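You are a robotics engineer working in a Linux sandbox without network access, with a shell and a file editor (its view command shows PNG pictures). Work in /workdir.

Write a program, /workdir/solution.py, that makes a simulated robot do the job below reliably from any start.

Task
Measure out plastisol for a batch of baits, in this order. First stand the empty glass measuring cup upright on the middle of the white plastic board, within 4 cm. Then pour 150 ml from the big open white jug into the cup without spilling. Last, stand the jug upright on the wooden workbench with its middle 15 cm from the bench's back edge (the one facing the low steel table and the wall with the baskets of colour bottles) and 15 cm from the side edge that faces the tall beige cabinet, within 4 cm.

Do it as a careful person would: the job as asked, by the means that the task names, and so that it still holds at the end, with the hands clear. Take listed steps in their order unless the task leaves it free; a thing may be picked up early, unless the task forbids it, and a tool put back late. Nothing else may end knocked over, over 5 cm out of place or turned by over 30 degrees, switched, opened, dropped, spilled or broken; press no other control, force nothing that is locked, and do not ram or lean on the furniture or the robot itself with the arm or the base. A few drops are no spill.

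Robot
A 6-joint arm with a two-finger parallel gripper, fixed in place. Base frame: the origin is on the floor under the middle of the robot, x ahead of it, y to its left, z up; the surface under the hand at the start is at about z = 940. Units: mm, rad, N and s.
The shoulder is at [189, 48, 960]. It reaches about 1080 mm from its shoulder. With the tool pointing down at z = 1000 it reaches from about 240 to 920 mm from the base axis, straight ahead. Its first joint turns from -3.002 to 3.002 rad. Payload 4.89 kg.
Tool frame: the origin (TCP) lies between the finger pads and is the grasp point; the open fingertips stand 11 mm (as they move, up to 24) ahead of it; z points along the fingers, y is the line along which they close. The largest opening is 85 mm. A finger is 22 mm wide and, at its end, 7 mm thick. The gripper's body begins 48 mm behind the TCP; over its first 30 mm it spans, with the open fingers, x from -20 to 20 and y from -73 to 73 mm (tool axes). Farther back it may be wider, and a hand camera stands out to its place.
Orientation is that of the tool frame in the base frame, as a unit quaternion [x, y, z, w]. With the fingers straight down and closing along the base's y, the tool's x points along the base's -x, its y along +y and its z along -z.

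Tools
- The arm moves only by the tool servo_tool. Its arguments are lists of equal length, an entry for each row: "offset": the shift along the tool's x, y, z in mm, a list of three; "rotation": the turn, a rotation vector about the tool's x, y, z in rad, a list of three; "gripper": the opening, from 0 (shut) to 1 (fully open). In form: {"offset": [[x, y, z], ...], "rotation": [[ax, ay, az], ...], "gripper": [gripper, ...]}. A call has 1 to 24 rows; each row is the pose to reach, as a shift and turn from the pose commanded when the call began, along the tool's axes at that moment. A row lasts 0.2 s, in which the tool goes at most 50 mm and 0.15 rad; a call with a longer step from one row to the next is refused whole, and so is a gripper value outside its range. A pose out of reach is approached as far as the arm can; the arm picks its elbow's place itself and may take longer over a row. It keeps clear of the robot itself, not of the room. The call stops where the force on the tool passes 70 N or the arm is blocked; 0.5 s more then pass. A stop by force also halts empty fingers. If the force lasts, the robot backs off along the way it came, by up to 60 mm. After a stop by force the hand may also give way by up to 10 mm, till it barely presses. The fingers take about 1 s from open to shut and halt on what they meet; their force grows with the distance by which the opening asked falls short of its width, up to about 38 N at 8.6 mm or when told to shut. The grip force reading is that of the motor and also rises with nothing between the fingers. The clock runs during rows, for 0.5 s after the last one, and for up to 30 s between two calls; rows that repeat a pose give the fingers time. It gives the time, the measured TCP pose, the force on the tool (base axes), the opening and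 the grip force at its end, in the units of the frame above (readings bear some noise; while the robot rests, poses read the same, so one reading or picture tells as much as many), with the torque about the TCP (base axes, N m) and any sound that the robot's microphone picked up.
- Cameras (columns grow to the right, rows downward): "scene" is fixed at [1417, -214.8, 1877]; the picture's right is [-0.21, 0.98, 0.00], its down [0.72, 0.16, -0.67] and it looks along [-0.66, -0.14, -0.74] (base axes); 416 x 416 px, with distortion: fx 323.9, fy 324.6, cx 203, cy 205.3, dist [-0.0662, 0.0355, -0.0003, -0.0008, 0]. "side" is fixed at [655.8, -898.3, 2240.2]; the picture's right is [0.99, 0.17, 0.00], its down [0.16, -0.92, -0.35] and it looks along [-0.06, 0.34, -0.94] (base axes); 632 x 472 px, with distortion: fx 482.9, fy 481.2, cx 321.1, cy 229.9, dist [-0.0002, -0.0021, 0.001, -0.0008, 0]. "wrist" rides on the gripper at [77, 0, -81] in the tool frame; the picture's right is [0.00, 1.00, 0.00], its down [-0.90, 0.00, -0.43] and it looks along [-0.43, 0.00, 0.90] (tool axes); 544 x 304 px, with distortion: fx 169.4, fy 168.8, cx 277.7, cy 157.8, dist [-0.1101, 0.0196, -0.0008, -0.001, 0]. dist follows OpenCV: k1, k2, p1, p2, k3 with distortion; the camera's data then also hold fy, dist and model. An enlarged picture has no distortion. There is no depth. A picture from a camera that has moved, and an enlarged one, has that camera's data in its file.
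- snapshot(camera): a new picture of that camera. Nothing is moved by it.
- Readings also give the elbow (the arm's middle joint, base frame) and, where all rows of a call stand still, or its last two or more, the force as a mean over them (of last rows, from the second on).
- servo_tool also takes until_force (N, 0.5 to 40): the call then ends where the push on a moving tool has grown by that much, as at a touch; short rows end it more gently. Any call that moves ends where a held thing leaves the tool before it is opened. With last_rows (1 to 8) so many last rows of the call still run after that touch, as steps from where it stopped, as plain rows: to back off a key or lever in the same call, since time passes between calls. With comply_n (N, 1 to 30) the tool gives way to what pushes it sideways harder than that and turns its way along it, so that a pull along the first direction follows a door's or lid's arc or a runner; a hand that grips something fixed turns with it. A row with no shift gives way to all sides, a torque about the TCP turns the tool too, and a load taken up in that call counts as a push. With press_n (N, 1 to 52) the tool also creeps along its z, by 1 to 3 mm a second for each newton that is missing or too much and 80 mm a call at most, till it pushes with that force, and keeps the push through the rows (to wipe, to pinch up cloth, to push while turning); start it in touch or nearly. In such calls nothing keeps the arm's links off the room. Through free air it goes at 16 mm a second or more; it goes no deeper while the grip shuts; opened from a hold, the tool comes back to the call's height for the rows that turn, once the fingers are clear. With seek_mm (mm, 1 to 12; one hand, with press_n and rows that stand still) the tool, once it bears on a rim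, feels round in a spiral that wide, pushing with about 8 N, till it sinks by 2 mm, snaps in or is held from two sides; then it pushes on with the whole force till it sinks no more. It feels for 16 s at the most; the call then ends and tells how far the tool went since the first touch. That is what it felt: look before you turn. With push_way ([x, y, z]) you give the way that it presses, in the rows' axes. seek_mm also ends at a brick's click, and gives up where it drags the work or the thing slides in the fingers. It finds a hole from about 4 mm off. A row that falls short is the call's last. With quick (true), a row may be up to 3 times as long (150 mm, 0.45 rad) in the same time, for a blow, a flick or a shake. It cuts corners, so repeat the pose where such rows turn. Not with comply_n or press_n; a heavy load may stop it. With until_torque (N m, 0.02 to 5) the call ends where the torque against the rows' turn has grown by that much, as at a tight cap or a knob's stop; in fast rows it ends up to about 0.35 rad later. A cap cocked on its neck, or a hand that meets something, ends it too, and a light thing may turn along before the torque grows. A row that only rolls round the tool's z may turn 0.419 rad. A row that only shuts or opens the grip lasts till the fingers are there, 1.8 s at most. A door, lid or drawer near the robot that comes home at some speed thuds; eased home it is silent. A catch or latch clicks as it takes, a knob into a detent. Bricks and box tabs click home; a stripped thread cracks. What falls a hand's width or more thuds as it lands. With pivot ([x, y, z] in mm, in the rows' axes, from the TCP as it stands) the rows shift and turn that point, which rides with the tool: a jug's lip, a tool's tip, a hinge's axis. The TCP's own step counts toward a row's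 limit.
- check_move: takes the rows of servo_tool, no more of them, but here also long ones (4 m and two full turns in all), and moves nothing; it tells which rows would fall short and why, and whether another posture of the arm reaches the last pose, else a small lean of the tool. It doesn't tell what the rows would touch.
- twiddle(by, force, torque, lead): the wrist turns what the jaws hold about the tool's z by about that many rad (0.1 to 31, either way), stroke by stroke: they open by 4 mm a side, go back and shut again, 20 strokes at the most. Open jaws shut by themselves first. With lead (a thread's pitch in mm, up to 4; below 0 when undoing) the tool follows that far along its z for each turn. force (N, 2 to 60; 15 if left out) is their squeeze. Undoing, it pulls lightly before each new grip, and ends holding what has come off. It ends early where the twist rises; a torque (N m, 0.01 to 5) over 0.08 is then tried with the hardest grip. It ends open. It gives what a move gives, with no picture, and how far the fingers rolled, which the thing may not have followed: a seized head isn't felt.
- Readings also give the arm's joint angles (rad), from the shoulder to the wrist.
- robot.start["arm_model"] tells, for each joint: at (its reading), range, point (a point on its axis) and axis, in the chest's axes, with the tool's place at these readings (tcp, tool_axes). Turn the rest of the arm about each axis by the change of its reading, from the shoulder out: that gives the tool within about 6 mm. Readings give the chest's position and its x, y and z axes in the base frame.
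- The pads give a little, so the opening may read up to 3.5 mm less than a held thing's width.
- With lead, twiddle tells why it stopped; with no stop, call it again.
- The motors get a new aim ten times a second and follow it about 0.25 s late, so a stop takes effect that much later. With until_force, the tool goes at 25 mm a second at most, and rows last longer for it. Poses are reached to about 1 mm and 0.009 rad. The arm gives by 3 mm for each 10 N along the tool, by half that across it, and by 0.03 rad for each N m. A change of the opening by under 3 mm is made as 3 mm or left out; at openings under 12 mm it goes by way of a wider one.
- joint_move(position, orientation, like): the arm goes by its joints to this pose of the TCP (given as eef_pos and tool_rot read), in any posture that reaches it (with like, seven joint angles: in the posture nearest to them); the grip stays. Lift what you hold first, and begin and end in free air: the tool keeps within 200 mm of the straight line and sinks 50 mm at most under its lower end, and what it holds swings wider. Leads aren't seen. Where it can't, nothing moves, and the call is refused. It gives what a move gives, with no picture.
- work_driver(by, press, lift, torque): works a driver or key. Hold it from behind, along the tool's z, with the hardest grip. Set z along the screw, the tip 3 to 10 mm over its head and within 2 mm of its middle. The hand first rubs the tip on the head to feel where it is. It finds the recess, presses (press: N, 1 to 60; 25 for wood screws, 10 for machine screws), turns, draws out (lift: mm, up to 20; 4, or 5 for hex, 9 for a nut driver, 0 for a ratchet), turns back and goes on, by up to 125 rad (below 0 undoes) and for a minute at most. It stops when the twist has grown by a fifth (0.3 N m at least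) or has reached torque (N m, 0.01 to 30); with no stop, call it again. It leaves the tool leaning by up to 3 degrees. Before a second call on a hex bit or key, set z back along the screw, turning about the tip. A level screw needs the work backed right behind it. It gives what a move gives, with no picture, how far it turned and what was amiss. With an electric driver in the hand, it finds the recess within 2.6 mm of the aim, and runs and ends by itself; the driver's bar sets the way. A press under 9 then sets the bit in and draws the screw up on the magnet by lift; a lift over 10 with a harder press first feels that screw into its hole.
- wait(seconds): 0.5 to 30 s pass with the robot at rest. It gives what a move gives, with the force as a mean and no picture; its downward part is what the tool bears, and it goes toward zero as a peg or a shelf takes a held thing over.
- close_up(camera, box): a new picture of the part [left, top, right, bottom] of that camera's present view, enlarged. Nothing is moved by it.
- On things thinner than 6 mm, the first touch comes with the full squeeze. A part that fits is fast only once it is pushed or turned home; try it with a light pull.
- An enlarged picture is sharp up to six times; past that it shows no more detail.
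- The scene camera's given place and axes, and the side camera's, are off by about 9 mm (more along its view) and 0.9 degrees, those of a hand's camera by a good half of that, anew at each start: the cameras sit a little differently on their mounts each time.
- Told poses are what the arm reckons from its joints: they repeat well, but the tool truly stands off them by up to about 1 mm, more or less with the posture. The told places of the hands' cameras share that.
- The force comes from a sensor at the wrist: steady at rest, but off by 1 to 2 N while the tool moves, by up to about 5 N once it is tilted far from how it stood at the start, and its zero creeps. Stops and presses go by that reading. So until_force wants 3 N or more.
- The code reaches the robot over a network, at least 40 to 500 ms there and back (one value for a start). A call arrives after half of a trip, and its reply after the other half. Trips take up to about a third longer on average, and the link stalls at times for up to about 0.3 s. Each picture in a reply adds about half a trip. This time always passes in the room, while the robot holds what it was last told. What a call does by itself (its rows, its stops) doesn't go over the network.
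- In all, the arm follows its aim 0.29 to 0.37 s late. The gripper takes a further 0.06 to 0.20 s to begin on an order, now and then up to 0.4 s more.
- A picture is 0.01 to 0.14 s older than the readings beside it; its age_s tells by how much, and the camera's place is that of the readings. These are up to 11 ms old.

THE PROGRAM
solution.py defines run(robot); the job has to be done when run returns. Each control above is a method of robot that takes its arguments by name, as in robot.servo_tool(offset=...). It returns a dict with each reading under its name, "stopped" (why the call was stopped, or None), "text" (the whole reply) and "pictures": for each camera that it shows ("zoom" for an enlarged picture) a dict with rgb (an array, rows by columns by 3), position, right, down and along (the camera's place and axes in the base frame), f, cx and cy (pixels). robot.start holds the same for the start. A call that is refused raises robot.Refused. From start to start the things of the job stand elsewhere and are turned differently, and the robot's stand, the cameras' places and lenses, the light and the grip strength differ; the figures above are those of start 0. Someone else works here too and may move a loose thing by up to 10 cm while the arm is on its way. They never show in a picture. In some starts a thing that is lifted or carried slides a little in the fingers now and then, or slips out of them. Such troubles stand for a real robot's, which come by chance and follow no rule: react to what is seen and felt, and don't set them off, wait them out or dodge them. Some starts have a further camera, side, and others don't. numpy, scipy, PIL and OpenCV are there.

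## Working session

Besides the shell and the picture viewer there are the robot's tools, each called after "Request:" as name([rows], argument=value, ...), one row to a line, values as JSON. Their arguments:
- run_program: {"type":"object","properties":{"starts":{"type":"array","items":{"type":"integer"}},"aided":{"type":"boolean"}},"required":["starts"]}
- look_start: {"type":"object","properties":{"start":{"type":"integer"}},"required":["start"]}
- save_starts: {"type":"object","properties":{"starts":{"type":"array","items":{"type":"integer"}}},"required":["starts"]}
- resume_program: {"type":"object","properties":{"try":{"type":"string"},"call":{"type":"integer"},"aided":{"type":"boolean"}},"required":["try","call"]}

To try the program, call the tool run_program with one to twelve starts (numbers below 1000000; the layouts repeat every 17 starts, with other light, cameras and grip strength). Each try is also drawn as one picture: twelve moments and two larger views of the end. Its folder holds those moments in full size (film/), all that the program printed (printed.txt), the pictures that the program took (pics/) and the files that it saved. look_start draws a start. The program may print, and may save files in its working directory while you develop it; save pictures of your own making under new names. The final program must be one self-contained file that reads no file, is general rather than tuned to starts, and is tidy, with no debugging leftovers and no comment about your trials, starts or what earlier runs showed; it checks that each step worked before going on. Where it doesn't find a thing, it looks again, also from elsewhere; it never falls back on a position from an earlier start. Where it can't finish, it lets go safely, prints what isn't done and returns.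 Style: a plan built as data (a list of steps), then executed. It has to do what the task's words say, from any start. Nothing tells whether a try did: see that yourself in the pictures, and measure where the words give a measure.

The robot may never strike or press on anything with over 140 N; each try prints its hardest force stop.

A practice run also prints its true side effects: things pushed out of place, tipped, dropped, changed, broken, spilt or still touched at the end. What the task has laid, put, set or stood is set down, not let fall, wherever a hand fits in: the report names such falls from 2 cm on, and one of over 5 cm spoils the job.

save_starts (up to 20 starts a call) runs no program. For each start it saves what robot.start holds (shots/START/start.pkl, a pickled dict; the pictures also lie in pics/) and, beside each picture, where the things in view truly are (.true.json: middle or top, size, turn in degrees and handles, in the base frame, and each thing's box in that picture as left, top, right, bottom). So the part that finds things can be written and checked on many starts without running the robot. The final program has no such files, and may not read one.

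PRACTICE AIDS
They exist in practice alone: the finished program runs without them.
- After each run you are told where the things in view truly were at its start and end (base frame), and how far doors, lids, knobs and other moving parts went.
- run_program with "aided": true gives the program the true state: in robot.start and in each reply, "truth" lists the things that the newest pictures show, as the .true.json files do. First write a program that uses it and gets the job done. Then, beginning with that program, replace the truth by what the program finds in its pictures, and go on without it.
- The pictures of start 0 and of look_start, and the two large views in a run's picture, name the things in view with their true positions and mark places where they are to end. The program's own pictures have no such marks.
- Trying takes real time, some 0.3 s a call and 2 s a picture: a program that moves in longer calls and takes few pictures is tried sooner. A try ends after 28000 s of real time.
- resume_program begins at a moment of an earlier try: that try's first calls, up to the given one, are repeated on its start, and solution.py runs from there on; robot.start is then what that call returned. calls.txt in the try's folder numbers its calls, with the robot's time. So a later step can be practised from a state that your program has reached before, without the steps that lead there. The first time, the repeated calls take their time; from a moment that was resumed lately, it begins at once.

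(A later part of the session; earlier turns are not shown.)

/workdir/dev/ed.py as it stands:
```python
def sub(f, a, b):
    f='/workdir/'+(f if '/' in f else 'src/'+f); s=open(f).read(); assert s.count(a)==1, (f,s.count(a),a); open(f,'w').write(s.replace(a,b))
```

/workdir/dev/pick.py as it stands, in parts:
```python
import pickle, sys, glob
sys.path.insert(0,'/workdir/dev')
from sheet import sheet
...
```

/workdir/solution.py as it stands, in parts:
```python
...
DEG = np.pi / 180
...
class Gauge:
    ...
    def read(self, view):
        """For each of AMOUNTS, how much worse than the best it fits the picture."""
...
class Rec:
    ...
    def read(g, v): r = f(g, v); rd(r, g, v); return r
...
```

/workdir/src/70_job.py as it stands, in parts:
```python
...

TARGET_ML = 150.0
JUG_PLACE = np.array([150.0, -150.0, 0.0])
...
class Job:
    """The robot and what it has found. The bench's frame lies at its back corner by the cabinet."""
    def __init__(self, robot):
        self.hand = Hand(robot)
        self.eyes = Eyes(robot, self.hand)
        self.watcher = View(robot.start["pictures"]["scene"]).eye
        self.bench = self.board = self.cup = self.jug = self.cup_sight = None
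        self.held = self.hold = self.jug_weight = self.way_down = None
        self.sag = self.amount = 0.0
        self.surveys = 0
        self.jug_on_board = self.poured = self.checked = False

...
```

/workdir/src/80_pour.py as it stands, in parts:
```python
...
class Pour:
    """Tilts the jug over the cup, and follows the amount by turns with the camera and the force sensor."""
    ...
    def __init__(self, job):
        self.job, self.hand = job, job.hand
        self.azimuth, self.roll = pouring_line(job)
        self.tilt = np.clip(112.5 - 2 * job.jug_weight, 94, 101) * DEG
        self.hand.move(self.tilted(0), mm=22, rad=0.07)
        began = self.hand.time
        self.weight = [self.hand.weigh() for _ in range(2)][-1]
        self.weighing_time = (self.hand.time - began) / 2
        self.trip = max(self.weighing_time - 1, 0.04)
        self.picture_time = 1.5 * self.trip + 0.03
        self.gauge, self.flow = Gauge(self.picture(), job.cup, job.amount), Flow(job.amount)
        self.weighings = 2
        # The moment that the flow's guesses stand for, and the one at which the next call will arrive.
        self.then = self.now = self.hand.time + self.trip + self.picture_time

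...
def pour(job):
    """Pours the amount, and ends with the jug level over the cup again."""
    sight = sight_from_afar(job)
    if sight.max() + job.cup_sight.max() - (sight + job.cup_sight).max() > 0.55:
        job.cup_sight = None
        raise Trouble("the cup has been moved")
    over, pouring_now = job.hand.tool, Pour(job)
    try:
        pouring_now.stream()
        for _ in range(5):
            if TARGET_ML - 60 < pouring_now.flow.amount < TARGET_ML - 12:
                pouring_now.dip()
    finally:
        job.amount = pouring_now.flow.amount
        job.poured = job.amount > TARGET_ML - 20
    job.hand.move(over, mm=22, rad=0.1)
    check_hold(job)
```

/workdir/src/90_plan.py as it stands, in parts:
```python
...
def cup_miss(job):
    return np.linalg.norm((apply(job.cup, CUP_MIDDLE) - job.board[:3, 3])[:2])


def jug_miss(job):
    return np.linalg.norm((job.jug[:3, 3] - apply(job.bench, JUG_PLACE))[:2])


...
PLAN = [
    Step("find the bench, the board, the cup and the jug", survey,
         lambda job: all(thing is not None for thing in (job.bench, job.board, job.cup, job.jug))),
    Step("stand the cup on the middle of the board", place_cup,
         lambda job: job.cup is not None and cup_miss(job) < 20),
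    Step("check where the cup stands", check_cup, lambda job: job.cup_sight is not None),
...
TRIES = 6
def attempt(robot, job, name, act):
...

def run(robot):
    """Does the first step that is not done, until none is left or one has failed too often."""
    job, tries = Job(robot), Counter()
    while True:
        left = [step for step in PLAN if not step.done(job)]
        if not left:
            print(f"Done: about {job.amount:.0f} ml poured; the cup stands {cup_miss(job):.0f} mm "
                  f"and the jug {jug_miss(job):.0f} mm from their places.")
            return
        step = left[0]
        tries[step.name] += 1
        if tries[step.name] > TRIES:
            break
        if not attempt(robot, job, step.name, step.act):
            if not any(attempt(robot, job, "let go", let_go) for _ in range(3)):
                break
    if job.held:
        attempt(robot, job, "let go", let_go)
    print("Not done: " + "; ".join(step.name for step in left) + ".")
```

```bash
cd /workdir; cat > /tmp/e.py <<'E'
import sys
sys.path.insert(0,'/workdir/dev')
from ed import sub
sub('70_job.py','TARGET_ML = 150.0','TARGET_ML, TOLERANCE_ML = 150.0, 20.0')
sub('70_job.py','self.sag = self.amount = 0.0','self.sag = self.amount = self.dry_tilt = 0.0')
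sub('80_pour.py','''        self.tilt = np.clip(112.5 - 2 * job.jug_weight, 94, 101) * DEG
''','''        # A fuller jug begins to run sooner.
        self.tilt = max(np.clip(112.5 - 2 * job.jug_weight, 94, 101) * DEG, job.dry_tilt)
''')
sub('80_pour.py','''        job.amount = pouring_now.flow.amount
        job.poured = job.amount > TARGET_ML - 20
''','''        job.amount, job.dry_tilt = pouring_now.flow.amount, pouring_now.tilt - Pour.BACK
        job.poured = job.amount > TARGET_ML - TOLERANCE_ML
''')
f='src/90_plan.py'; s=open(f).read()
s=s[:s.index('def run(robot):')]+'''def steps_left(job):
    return [step for step in PLAN if not step.done(job)]


def report(job):
    left = [step.name for step in steps_left(job)]
    if job.amount > TARGET_ML + TOLERANCE_ML:
        left.append("keep to 150 ml")
    if left:
        print(f"Not done: {'; '.join(left)}. The cup holds about {job.amount:.0f} ml.")
    else:
        print(f"Done: about {job.amount:.0f} ml poured; the cup stands {cup_miss(job):.0f} mm "
              f"and the jug {jug_miss(job):.0f} mm from their places.")


def run(robot):
    """Does the first step that is not done, until none is left or one has failed too often."""
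    job, tries = Job(robot), Counter()

    def hand_freed():
        return any(attempt(robot, job, "let go", let_go) for _ in range(3)) or not job.held

    while steps_left(job):
        step = steps_left(job)[0]
        tries[step.name] += 1
        if tries[step.name] > TRIES:
            break
        if not attempt(robot, job, step.name, step.act) and not hand_freed():
            break
    if job.held:
        hand_freed()
    report(job)
'''
open(f,'w').write(s)
E
python /tmp/e.py; ./mk.sh; awk 'length>106 {print FILENAME":"FNR": "length": "$0}' src/*.py; python - <<'E'
import re,collections,ast
s=open('/workdir/solution.py').read(); t=ast.parse(s); c=collections.Counter()
for n in ast.walk(t):
    for a in ('id','attr','name','arg'):
        v=getattr(n,a,None)
        if isinstance(v,str): c[v]+=1
d={n.name for n in ast.walk(t) if isinstance(n,(ast.FunctionDef,ast.ClassDef))}|{getattr(n,'id',None) or n.attr for n in ast.walk(t) if isinstance(n,(ast.Name,ast.Attribute)) and isinstance(n.ctx,ast.Store)}|{n.arg for n in ast.walk(t) if isinstance(n,ast.arg)}
print([k for k in d if c[k]==1], len(s.splitlines()))
E
```

```text
src/20_arm.py:168: 110:         """Tool poses for a short carry, at most rise higher, turning about the vertical through the pivot."""
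src/40_views.py:41: 107:         image = ndimage.gaussian_filter(np.log(self.rgb + SHADE_FLOOR) @ np.asarray(mix, np.float32), blur)
src/40_views.py:75: 109:         picture = self.robot.close_up(camera=camera, box=[*low.tolist(), *high.tolist()])["pictures"]["zoom"]
src/50_finding.py:25: 110:         here = cv2.goodFeaturesToTrack(plans[a], 600, 0.003, 6, mask=np.uint8(seen[a] & seen[b]), blockSize=9)
src/50_finding.py:29: 109:         alike = [np.corrcoef(*(cv2.getRectSubPix(plans[k], (17, 17), spot[0].clip(0, len(plane) - 1)).ravel()
src/50_finding.py:36: 107:             rays.append([unit(end - views[k].eye) @ views[k].tool[:3, :3] for k, end in zip((a, b), ends)])
src/50_finding.py:93: 109:     edge = best_pose(edge_score(views, RED, 1.5, along * X, 10 * Y, 0.9), pose(middle), [(400, 10, 8, 2)])[0]
src/50_finding.py:130: 111:                 shades[view, width] = view.shade(GREY, 0.27 * width / view.pixel(apply(guess, CUP_HEIGHT * Z)))
src/50_finding.py:132: 107:                                             + (rim_radius(angles) + side)[:, None] * heading(angles + yaw))
src/60_gauge.py:32: 110:                                    for (u, v), normal in zip(np.int32(pixels.round()), normals))) / len(curve)
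src/60_gauge.py:37: 108:     """Reads how high the liquid's blue-green tint has risen on the cup's far wall since a first picture."""
src/70_job.py:29: 119:         bench, cabinet = ([x, y - 1200, 0], [x + 1800, y, top + clutter]), ([x - 2000, y - 800, 0], [x - 470, y, 2500])
src/70_job.py:49: 108:         return np.linalg.norm(np.maximum(np.abs(apply(inverse(self.board), point))[:2] - BOARD_SIZE / 2, 0))
src/70_job.py:182: 109:             if failures[number] < 3 and all(bare.allows([end @ hold, end @ hold @ back(approach)], 1, margin)
src/70_job.py:241: 114:     places = [standing(job.board[:3, 3], job.bearing_of_watcher() + angle) @ pose(-CUP_MIDDLE) for angle in turns]
src/70_job.py:310: 109:                 return rocking, [(start + swing[15:], [1] * len(start) + flips[15:]), (way, [-1] * len(way))]
src/70_job.py:318: 109:         if job.from_board(spot) > JUG_RADIUS + 8 and np.linalg.norm(spot - apply(job.bench, JUG_PLACE)) > 62:
src/70_job.py:369: 109:                                     (swing[last:][::-1] + descent, flips[last:][::-1] + [1] * len(descent))],
src/70_job.py:375: 109:     """Joins the way down where it is nearest, lands the jug on the edge of its foot and rocks it upright."""
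src/70_job.py:378: 120:     _, first_leg, first = min((farness(hand.tool, P), n, k) for n, leg in enumerate(legs) for k, P in enumerate(leg[0]))
src/80_pour.py:4: 107:     """Tilts the jug over the cup, and follows the amount by turns with the camera and the force sensor."""
src/80_pour.py:26: 109:         return pouring(self.job.cup, self.azimuth, self.tilt + change, roll_share * self.roll, self.job.hold)
['tilt_of'] 1565
```

```bash
cd /workdir && ls && cat mk.sh && wc -l src/* && grep -n "tilt_of" -r src dev | head -20 && awk 'length>110{print FILENAME":"FNR": "length}' src/*
```

```text
dev
mk.sh
mont.py
pics
runs
shots
solution.py
src
start0
tab.py
v
#!/bin/bash
cd /workdir; cat src/*.py dev/stub.py > dev/sl.py
if [ -z "$1" ]; then cat src/*.py > solution.py; else cat dev/sl.py dev/$1.py > solution.py; fi
  108 src/10_geometry.py
  202 src/20_arm.py
  104 src/30_hand.py
   94 src/35_things.py
   78 src/40_views.py
  215 src/50_finding.py
  139 src/60_gauge.py
  406 src/70_job.py
  125 src/80_pour.py
   94 src/90_plan.py
 1565 total
src/10_geometry.py:83:def tilt_of(T):
dev/s1.py:11:        elif l['name']!='wait' and l['tag']!='pour': print('\n',k,l['tag'],l['time'],'tilt %.0f'%(tilt_of(l['T']@inverse(HANDLE_HOLD))/DEG),o,l['gripper_force'],(l['stopped'] or '')[:18],end='')
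dev/w1.py:6:            print(l['name'][:2],'%.2f'%l['time'],'%.2f'%(tilt_of(l['T']@inverse(HANDLE_HOLD))/DEG),l['mean force'],l['contact_force'],l['wrist_torque'])
dev/d1.py:35:        print('%.1f:%.2f' % (tilt_of(hand.tool @ inverse(job.hold)) / DEG, w[0] - w[1]), end=' ')
dev/w6.py:7:        t=l['truth'].get(JUG); print(' ',l['name'][:4],l['time'],l['opening'],l['gripper_force'],l['mean force'] or l['contact_force'],l['wrist_torque'],'%.0f'%(tilt_of(l['T']@inverse(HANDLE_HOLD))/DEG),l['T'][:3,3].round(),apply(inverse(l['T']),[t['centre'],t['handles'][0]]).ravel().round() if l['name']=='snapshot' else '')
dev/sl.py:83:def tilt_of(T):
dev/d5.py:10:    print('t %.1f tilt %.0f' % (hand.time - t, tilt_of(hand.tool @ inverse(HANDLE_HOLD)) / DEG), hand.opening, hand.readings['contact_force']); hand.weigh(2)
dev/d6.py:14:        print('%.0f z%.0f' % (tilt_of(hand.tool @ inverse(HANDLE_HOLD)) / DEG, hand.tool[2, 3]), hand.opening, hand.readings['gripper_force'], t and (apply(inverse(hand.tool), [t[0]['centre'], t[0]['handles'][0]]).ravel().round(), t[0]['centre'][2], t[0]['foot_top_z']))
dev/d6.py:15:        if hand.opening < 5 or tilt_of(hand.tool @ inverse(HANDLE_HOLD)) > 75 * DEG: break
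dev/w5.py:11:            tl=lambda T:tilt_of(T@inverse(HANDLE_HOLD))/DEG
dev/d2.py:39:            print('| %.1f:' % (tilt_of(hand.tool @ inverse(job.hold)) / DEG), end=' ')
dev/xl.py:70:def tilt_of(T):
src/50_finding.py:130: 111
src/70_job.py:29: 119
src/70_job.py:241: 114
src/70_job.py:378: 120
```

```bash
cd /workdir && cat src/10_geometry.py src/20_arm.py src/30_hand.py src/35_things.py
```

```text
"""Measures out plastisol: the cup onto the board, 150 ml from the jug into it, the jug to its place.

The hand camera finds the things. The fixed camera and the wrist's force sensor meter the pour.
The steps are listed in PLAN, at the end of the file.
"""
import time
from collections import Counter, namedtuple
from itertools import combinations, product

import cv2
import numpy as np
from scipy import ndimage, optimize
from scipy.spatial.transform import Rotation

X, Y, Z = np.eye(3)
DEG = np.pi / 180


class Trouble(Exception):
    """A step did not work."""


# ---------------------------------------------------------------- poses (4 x 4, mm)

def unit(v):
    v = np.asarray(v, float)
    return v / np.linalg.norm(v, axis=-1, keepdims=True)


def heading(angle):
    return np.stack([np.cos(angle), np.sin(angle), np.zeros_like(angle, float)], -1)


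def bearing(v):
    return np.arctan2(v[1], v[0])


def wrap(angle):
    return (angle + np.pi) % (2 * np.pi) - np.pi


def pose(position=(0, 0, 0), axes=np.eye(3)):
    T = np.eye(4)
    T[:3, :3], T[:3, 3] = axes, position
    return T


def turn(axis, angle):
    return pose(axes=Rotation.from_rotvec(unit(axis) * angle).as_matrix())


def facing(position, z, x_hint):
    """The pose with this z axis whose x axis is nearest to the hint."""
    z = unit(z)
    x = unit(x_hint - z * np.dot(x_hint, z))
    return pose(position, np.column_stack([x, np.cross(z, x), z]))


def standing(position, yaw):
    return pose(position) @ turn(Z, yaw)


def inverse(T):
    return pose(-T[:3, :3].T @ T[:3, 3], T[:3, :3].T)


def apply(T, points):
    return np.asarray(points, float) @ T[:3, :3].T + T[:3, 3]


def rotvec(T):
    return Rotation.from_matrix(T[:3, :3]).as_rotvec()


def twist(shift, vector):
    return pose(shift, Rotation.from_rotvec(vector).as_matrix())


def yaw_of(T):
    return np.arctan2(T[1, 0], T[0, 0])


def tilt_of(T):
    return np.arccos(np.clip(T[2, 2], -1, 1))


def gap(A, B):
    """Distance and angle between two poses."""
    D = inverse(A) @ B
    return np.linalg.norm(D[:3, 3]), np.linalg.norm(rotvec(D))


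def farness(A, B):
    return np.dot(gap(A, B), [1, 150])


def partway(A, B, share):
    D = inverse(A) @ B
    return A @ twist(D[:3, 3] * share, rotvec(D) * share)


def line(A, B, mm, rad):
    """Poses from A (left out) straight to B, no farther apart than mm and rad."""
    distance, angle = gap(A, B)
    count = max(1, int(np.ceil(max(distance / mm, angle / rad))))
    return [partway(A, B, k / count) for k in range(1, count + 1)]


# ---------------------------------------------------------------- the arm

SHOULDER = np.array([60.0, 0.0, 960.0])
UPPER_ARM, FOREARM, WRIST_OFFSET, WRIST_LINK, HAND_LENGTH = 425.0, 392.0, 134.0, 100.0, 242.0
JOINT_LOW = np.array([-2.0, -0.9, 0.12, -1.10, -2.55, -2.98])
JOINT_HIGH = np.array([0.5, 1.7, 2.6, 4.70, 2.55, 2.98])
FULL_OPENING = 85.0
CAMERA_ON_TOOL = facing([77, 0, -81], [-0.43, 0, 0.903], X)


def arm_points(q):
    """Sideways axis, elbow, first wrist joint and tool pose for joint angles (..., 6)."""
    q = np.asarray(q, float)
    out, side = heading(q[..., 0]), heading(q[..., 0] + np.pi / 2)

    def lean(angle):
        return np.sin(angle)[..., None] * out + np.cos(angle)[..., None] * Z

    pitch = q[..., 1] + q[..., 2] - q[..., 3]
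    elbow = SHOULDER + UPPER_ARM * lean(q[..., 1])
    wrist = elbow + FOREARM * lean(q[..., 1] + q[..., 2])
    link = lean(pitch + np.pi / 2)
    z = np.cos(q[..., 4:5]) * side - np.sin(q[..., 4:5]) * lean(pitch)
    x = -np.cos(q[..., 5:6]) * link - np.sin(q[..., 5:6]) * np.cross(z, link)
    tool = np.zeros(q.shape[:-1] + (4, 4))
    tcp = wrist + WRIST_OFFSET * side + WRIST_LINK * link + HAND_LENGTH * z
    tool[..., :3, :] = np.stack([x, np.cross(z, x), z, tcp], -1)
    tool[..., 3, 3] = 1
    return side, elbow, wrist, tool


def tool_pose(q):
    return arm_points(q)[3]


def joints_for(tool, flip):
    """Joint angles for tool poses (..., 4, 4) with the wrist bent either way; NaN out of reach."""
    tool = np.asarray(tool)
    x, z = tool[..., :3, 0], tool[..., :3, 2]
    centre = tool[..., :3, 3] - HAND_LENGTH * z - SHOULDER
    with np.errstate(invalid="ignore", divide="ignore"):
        base = (np.arctan2(centre[..., 1], centre[..., 0])
                - np.arcsin(WRIST_OFFSET / np.hypot(centre[..., 0], centre[..., 1])))
        out, side = heading(base), heading(base + np.pi / 2)
        bend = flip * np.arccos(np.clip((z * side).sum(-1), -1, 1))
        link = np.cross(z, side) / np.sin(bend)[..., None]
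        pitch = np.arctan2(-link[..., 2], (link * out).sum(-1))
        wrist = centre - WRIST_LINK * link
        ahead, up = (wrist * out).sum(-1), wrist[..., 2]
        elbow = np.arccos((ahead ** 2 + up ** 2 - UPPER_ARM ** 2 - FOREARM ** 2)
                          / (2 * UPPER_ARM * FOREARM))
        shoulder = (np.arctan2(ahead, up)
                    - np.arctan2(FOREARM * np.sin(elbow), UPPER_ARM + FOREARM * np.cos(elbow)))
        nod = wrap(shoulder + elbow - pitch - 1.8) + 1.8
        roll = np.arctan2((np.cross(x, link) * z).sum(-1), -(link * x).sum(-1))
    return np.stack([base, shoulder, elbow, nod, bend, roll], -1)


def hand_balls(opening):
    """The gripper and its camera as balls (x, y, z, radius) in the tool frame."""
    half = opening / 2
    finger = [(0, half + 4, 8, 12), (0, half + 10, -15, 16), (0, 35 + half / 2, -48, 22),
              (0, 40, -78, 26)]
    body = [(0, 0, -90, 42), (0, 0, -130, 45), (77, 0, -92, 32), (45, 0, -120, 26),
            (-40, 0, -103, 26), (0, 0, -185, 46), (0, 0, -242, 60)]
    return np.array(finger + [(x, -y, z, r) for x, y, z, r in finger] + body, float)


def between(a, b, count):
    return a[:, None] + (b - a)[:, None] * np.linspace(0, 1, count)[:, None]


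def box_distance(points, low, high):
    outside = np.maximum(np.subtract(low, points), points - np.asarray(high))
    return np.linalg.norm(np.maximum(outside, 0), axis=-1) + np.minimum(outside.max(-1), 0)


def segment_distance(points, a, b):
    a, way = a[:, None], (b - a)[:, None]
    share = np.clip(((points - a) * way).sum(-1) / (way * way).sum(-1), 0, 1)
    return np.linalg.norm(points - a - share[..., None] * way, axis=-1)


class Space:
    """Tells how much room the arm has, and finds ways for it.

    boxes: (low, high) corners; posts: (x, y, radius, top); load: balls in the tool frame.
    """

    def __init__(self, boxes, posts, opening, load=()):
        self.boxes, self.posts = boxes, posts
        self.balls = np.vstack([np.reshape(load, (-1, 4)), hand_balls(opening)])

    def room(self, q):
        """The least free distance (mm) in each of these postures; below 0 where one is barred."""
        q = np.atleast_2d(q)
        reachable = np.isfinite(q).all(1)
        q = np.nan_to_num(q)
        side, elbow, wrist, tool = arm_points(q)
        upper = (SHOULDER + 138 * side, elbow + 138 * side)
        forearm = between(elbow, wrist, 9)
        hand = np.einsum("nij,kj->nki", tool[:, :3, :3], self.balls[:, :3]) + tool[:, None, :3, 3]
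        points = np.concatenate([between(*upper, 7), forearm,
                                 between(wrist, wrist + WRIST_OFFSET * side, 3), hand], 1)
        radii = np.r_[80, [60] * 5, 80, 68, [48] * 8, 62, 48, 62, self.balls[:, 3]]
        free = [box_distance(points, *box) - radii for box in self.boxes]
        for x, y, radius, top in self.posts:
            aside = np.hypot(points[..., 0] - x, points[..., 1] - y) - radius
            free.append(np.hypot(np.maximum(aside, 0), np.maximum(points[..., 2] - top, 0)) - radii)
        # The robot's own mast, head, stand and links.
        mast = ([-163, -97, 0], [-163, -97, 1500])
        head = ([-110, -118, 1490], [-40, -22, 1540])
        stand = ([-170, -200, 0], [170, 170, 830])
        outer, outer_radii = hand[:, :-2], self.balls[:-2, 3]
        free += [box_distance(forearm, *mast) - 170,
                 box_distance(forearm, *head) - [97, 97, 97, 100, 112, 120, 120, 120, 120],
                 box_distance(hand, *mast) - 125 - self.balls[:, 3],
                 box_distance(hand, *head) - 60 - self.balls[:, 3],
                 box_distance(hand, *stand) - self.balls[:, 3],
                 box_distance(hand, SHOULDER - 200 * Z, SHOULDER) - 100 - self.balls[:, 3],
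                 segment_distance(outer, elbow, wrist) - 72 - outer_radii,
                 segment_distance(hand, *upper) - 90 - self.balls[:, 3],
                 300 * (q - JOINT_LOW), 300 * (JOINT_HIGH - q)]
        return np.where(reachable, np.concatenate(free, 1).min(1), -999.0)

    def way(self, start, goal, margin=20.0, seed=0):
        """Postures that lead from start to goal by straight joint moves, or None."""
        ends = np.array([start, goal])
        slack = np.minimum(self.room(ends) - 2, margin)

        def clear(a, b):
            q = np.linspace(a, b, 2 + int(np.abs(b - a).max() / 0.04))
            near = np.abs(q[:, None] - ends).max(-1)
            return (self.room(q) >= np.minimum((slack + 25 * near).min(1), margin)).all()

        if clear(start, goal):
            return [goal]
        rng = np.random.default_rng(seed)
        trees = [[[start]], [[goal]]]
        for attempt in range(2500):
            spread = 0.25 + attempt / 600
            via = (start + (goal - start) * rng.uniform(0, 1, 6)
                   + rng.normal(0, spread, 6) * [0.5, 0.5, 0.7, 1, 1, 1])
            if self.room(via)[0] < margin:
                continue
            joined = []
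            for tree in trees:
                nearest = sorted(tree, key=lambda path: np.abs(path[-1] - via).sum())[:3]
                branch = next((path for path in nearest if clear(path[-1], via)), None)
                if branch:
                    tree.append(branch + [via])
                    joined.append(branch)
            if len(joined) == 2:
                path, short = joined[0] + [via] + joined[1][::-1], []
                while len(path) > 1:
                    far = next((k for k in range(len(path) - 1, 1, -1) if clear(path[0], path[k])), 1)
                    path = path[far:]
                    short.append(path[0])
                return short
        return None

    def allows(self, poses, flip, margin=5.0):
        """Whether the arm can run through these tool poses."""
        q = joints_for(np.array(poses), flip)
        return bool((self.room(q) >= margin).all() and (np.abs(np.diff(q, axis=0)) < 0.6).all())

    def route(self, start, goal, flip, pivot=(0, 0, 0), rise=0.0, margin=15.0, detours=300):
        """Tool poses for a short carry, at most rise higher, turning about the vertical through the pivot."""
        slack = np.minimum(self.room(joints_for(np.array([start, goal]), flip)) - 2, margin)
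        if slack.min() < -15:
            return None
        spin = wrap(np.arctan2(goal[1, 1], goal[0, 1]) - np.arctan2(start[1, 1], start[0, 1]))
        rest = rotvec(inverse(start) @ turn(Z, -spin) @ goal)
        ends = np.array([np.r_[apply(start, pivot), 0], np.r_[apply(goal, pivot), 1]])
        rng = np.random.default_rng(0)
        options = []
        for k in range(detours + 1):
            vias = ends[0] + (ends[1] - ends[0]) * np.sort(rng.uniform(0, 1, (2, 1)), 0)
            vias[:, :2] += rng.normal(0, min(15 + 0.7 * k, 100), (2, 2))
            vias[:, 2] += rng.uniform(0, rise)
            vias[:, 3] = np.sort(rng.uniform(-0.3, 1.3, 2).clip(0, 1))
            nodes = np.vstack([ends[0], vias, ends[1]]) if k else ends
            legs = np.diff(nodes, axis=0)
            lengths = np.linalg.norm(legs[:, :3], axis=1)
            for angle in (spin, spin - 2 * np.pi * np.sign(spin)):
                rows = np.maximum(lengths / 12, legs[:, 3] * np.hypot(angle, np.linalg.norm(rest)) / 0.04)
                options.append((lengths.sum() + 40 * abs(angle), angle, nodes, rows))
        for _, angle, nodes, rows in sorted(options, key=lambda option: option[0]):
            path = np.vstack([np.linspace(a, b, int(n) + 2)[1:]
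                              for a, b, n in zip(nodes, nodes[1:], rows)])
            poses = np.tile(np.eye(4), (len(path), 1, 1))
            poses[:, :3, 3] = path[:, :3]
            poses[:, :3, :3] = (Rotation.from_rotvec(path[:, 3:] * angle * Z).as_matrix()
                                @ start[:3, :3] @ Rotation.from_rotvec(path[:, 3:] * rest).as_matrix())
            poses = poses @ pose(np.negative(pivot))
            count = 0.4 * np.arange(len(path))
            needed = np.minimum(np.minimum(slack[0] + count, slack[1] + count[::-1]), margin)
            if self.allows(poses, flip, needed):
                return list(poses)
        return None


class Hand:
    """The robot's controls, in terms of tool poses in the base frame."""

    def __init__(self, robot):
        self.robot, self.readings = robot, robot.start
        self.gripper = self.last_open = min(1.0, self.opening / FULL_OPENING)

    @property
    def tool(self):
        return pose(self.readings["eef_pos"], Rotation.from_quat(self.readings["tool_rot"]).as_matrix())

    @property
    def joints(self):
        return np.delete(self.readings["joint angles"], 2)

    @property
    def opening(self):
        return self.readings["opening"]

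    @property
    def time(self):
        return self.readings["time"]

    def follow(self, poses, touch=None):
        """Runs through the poses. With touch (N) it ends at a touch and tells whether it did."""
        options = {"until_force": touch} if touch else {}
        poses = [P for A, B in zip([self.tool] + poses, poses) for P in line(A, B, 49, 0.148)]
        hitches = 0
        while poses:
            rows = [inverse(self.tool) @ P for P in poses[:24]]
            self.readings = self.robot.servo_tool(offset=[row[:3, 3].tolist() for row in rows],
                                                  rotation=[rotvec(row).tolist() for row in rows],
                                                  gripper=[self.gripper] * len(rows), **options)
            stop = self.readings["stopped"]
            if stop and touch and "force" in stop:
                return True
            if stop:
                raise Trouble(stop)
            passed = len(rows)
            if "out of reach" in self.readings["text"]:
                # Where the wrist is stretched, a row may fall just short, which ends the call.
                miss, passed = min((farness(self.tool, P), k + 1) for k, P in enumerate(poses[:24]))
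                hitches += 1
                if miss > 14 or hitches > 2:
                    raise Trouble("a pose was out of reach")
            poses = poses[passed:]
        return False

    def move(self, goal, mm=25, rad=0.08, touch=None):
        return self.follow(line(self.tool, goal, mm, rad), touch)

    def sweep(self, poses, flips, pace=1.0):
        """Runs along closely spaced poses in as few rows as the arm can follow."""
        poses = [self.tool] + list(poses)
        q = joints_for(np.array(poses[1:]), flips)
        joint_steps = np.r_[0, np.abs(np.diff(q, axis=0)).max(1)]
        steps = np.array([gap(A, B) for A, B in zip(poses, poses[1:])])
        effort = np.r_[0, np.cumsum(np.c_[steps / [42, 0.135], joint_steps / 0.25].max(1))] / pace
        stops = np.linspace(0, effort[-1], 2 + int(effort[-1]))[1:]
        rows = []
        for at in np.interp(stops, effort, np.arange(len(poses))):
            k = min(int(at), len(poses) - 2)
            rows.append(partway(poses[k], poses[k + 1], at - k))
        self.follow(rows)

    def grip(self, opening):
        self.gripper = opening / FULL_OPENING
        self.last_open = self.gripper or self.last_open
        self.follow([self.tool] * 2)

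    def reopen(self):
        self.grip(self.last_open * FULL_OPENING)

    def weigh(self, seconds=0.5):
        """The downward force on the resting tool."""
        self.readings = self.robot.wait(seconds=seconds)
        return -self.readings["mean force"][2]

    def travel(self, goal, space):
        """Goes to a tool pose by joint moves, round whatever is in the way."""
        target = joints_for(goal, 1)
        way = space.way(self.joints, target) if space.room(target)[0] > -10 else None
        if way is None:
            raise Trouble("the arm finds no free way")
        for posture in way:
            legs = 1 + int(np.abs(posture - self.joints).max() / 0.9)
            for q in np.linspace(self.joints, posture, legs + 1)[1:]:
                self.go_to_posture(q)

    def go_to_posture(self, q):
        """Turns all joints evenly; by servo rows where the robot's own joint move declines."""
        goal = tool_pose(q)
        try:
            self.readings = self.robot.joint_move(
                position=goal[:3, 3].tolist(),
                orientation=Rotation.from_matrix(goal[:3, :3]).as_quat().tolist(),
                like=np.insert(q, 2, 0).tolist())
        except self.robot.Refused:
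            postures = np.linspace(self.joints, q, 21)[1:]
            self.sweep(tool_pose(postures), np.sign(postures[:, 4]), pace=0.7)
        if self.readings["stopped"]:
            raise Trouble(self.readings["stopped"])


# ---------------------------------------------------------------- the things
# A thing's frame lies in the middle of its foot, with z up and its handle towards -x.

CUP_HEIGHT, CUP_RIM_HEIGHT, CUP_RIM, CUP_FLOOR = 116.0, 108.0, 53.5, 5.6
CUP_MIDDLE = -8 * X
JUG_HEIGHT, JUG_RADIUS, JUG_NECK = 288.0, 74.5, 19.0
JUG_PROFILE = np.array([(0, 66), (8, 74.5), (175, 74.5), (200, 71), (221, 58), (250, 31),
                        (262, 19), (288, 19)])
BOARD_SIZE, BOARD_FIELD, BOARD_THICKNESS = np.array([400.0, 225.0]), np.array([290.0, 220.0]), 11.0


def ring(radius, height, count):
    return radius * heading(np.linspace(-np.pi, np.pi, count, endpoint=False)) + height * Z


CUP_BALLS = np.array([(0, 0, 58, 60), (3, 0, 100, 62), (-72, 0, 55, 20), (-70, 0, 90, 22)], float)
JUG_BALLS = np.vstack([np.c_[ring(55, 20, 12), [22] * 12],
                       [(0, 0, z, 78) for z in (78, 115, 150, 178)], (-15, 0, 245, 45)])
JUG_SKIN = np.vstack([ring(np.interp(z, *JUG_PROFILE.T), z, 24) for z in np.linspace(176, 288, 15)])
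HAND_SKIN = np.vstack([ring(40, z, 24) for z in range(-100, -230, -10)]
                      + [(-55, y, z) for y in (-17, 17) for z in (-84, -122)])


def load_of(balls, hold):
    """A held thing's balls in the tool frame. A hold is the tool's pose in the thing's frame."""
    return np.c_[apply(inverse(hold), balls[:, :3]), balls[:, 3]]


def back(distance):
    return pose(-distance * Z)


def raised(T, height):
    return pose(height * Z) @ T


def about(point, axis, angle):
    return pose(point) @ turn(axis, angle) @ pose(-np.asarray(point, float))


def rim_hold(angle, camera):
    """One finger deep inside the cup and one outside, at this angle from the spout."""
    out = heading(angle)
    down = unit(-Z - 0.09 * out)
    return facing(47 * out + CUP_HEIGHT * Z + 40 * down, down, camera * np.cross(out, Z))


def neck_hold(lean, camera):
    """The fingers on both sides of the jug's neck, clear of the handle."""
    return facing((JUG_HEIGHT + 6 * abs(lean)) * Z - 10 * lean * X, lean * X - Z, camera * X)


# Holds come in groups, the best first.
RIM_HOLDS = [[rim_hold(side * angle * DEG, camera) for side in (-1, 1) for camera in (1, -1)]
             for angle in (133, 95, 60)]
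NECK_HOLDS = [[neck_hold(lean, camera) for lean in (0, 0.3, -0.3) for camera in (1, -1)]]

# Fingers from above along the handle, deep in its recess. Tilted, the jug's neck bears on the knuckles.
HANDLE_LEAN = 14 * DEG
HANDLE_HOLD = facing([-53, 0, 215], -Z - np.tan(HANDLE_LEAN) * X, -X) @ back(24)
HANDLE_ENTRY = pose([-7, 0, 2]) @ HANDLE_HOLD


def sagged(angle, drop=0.0):
    """The handle hold once the level jug has slid down in the fingers, turning about its neck."""
    return about([-JUG_NECK, 0, JUG_HEIGHT], Y, angle) @ HANDLE_HOLD @ back(drop)


def rocked(jug, angle):
    """The jug tipped forward on the edge of its foot."""
    return jug @ about([66, 0, 8], Y, angle)


def swinging(place, tilts):
    """Tool poses that tilt the jug about a fixed TCP, so that only the wrist's bend goes through 0."""
    away = np.asarray(place) - SHOULDER
    poses = []
    for tilt in tilts:
        axes = (turn(Y, tilt) @ HANDLE_HOLD)[:3, :3]
        aside = (WRIST_OFFSET - HAND_LENGTH * axes[0, 2]) / np.hypot(away[0], away[1])
        base = np.arctan2(away[1], away[0]) - np.arcsin(min(aside, 1))
        poses.append(standing(place, base - np.pi / 2) @ pose(axes=axes))
    return poses


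def pouring(cup, azimuth, tilt, roll, hold):
    """The tool pose that has the jug's lip over the cup, as low as the hand and the jug allow."""
    lip = apply(cup, CUP_HEIGHT * Z) - 4 * heading(azimuth)
    jug = standing(lip, azimuth) @ turn(Y, tilt) @ pose([1 - JUG_NECK, 0, -JUG_HEIGHT]) @ turn(Z, roll)
    x, y, z = apply(inverse(cup), np.vstack([apply(jug, JUG_SKIN), apply(jug @ hold, HAND_SKIN)])).T
    beside = np.minimum(np.hypot(x, y) - 60, np.hypot(x - np.clip(x, -80, 55), y) - 14)
    return raised(jug, np.max(CUP_HEIGHT + 9 - z - np.maximum(beside, 0))) @ hold
```

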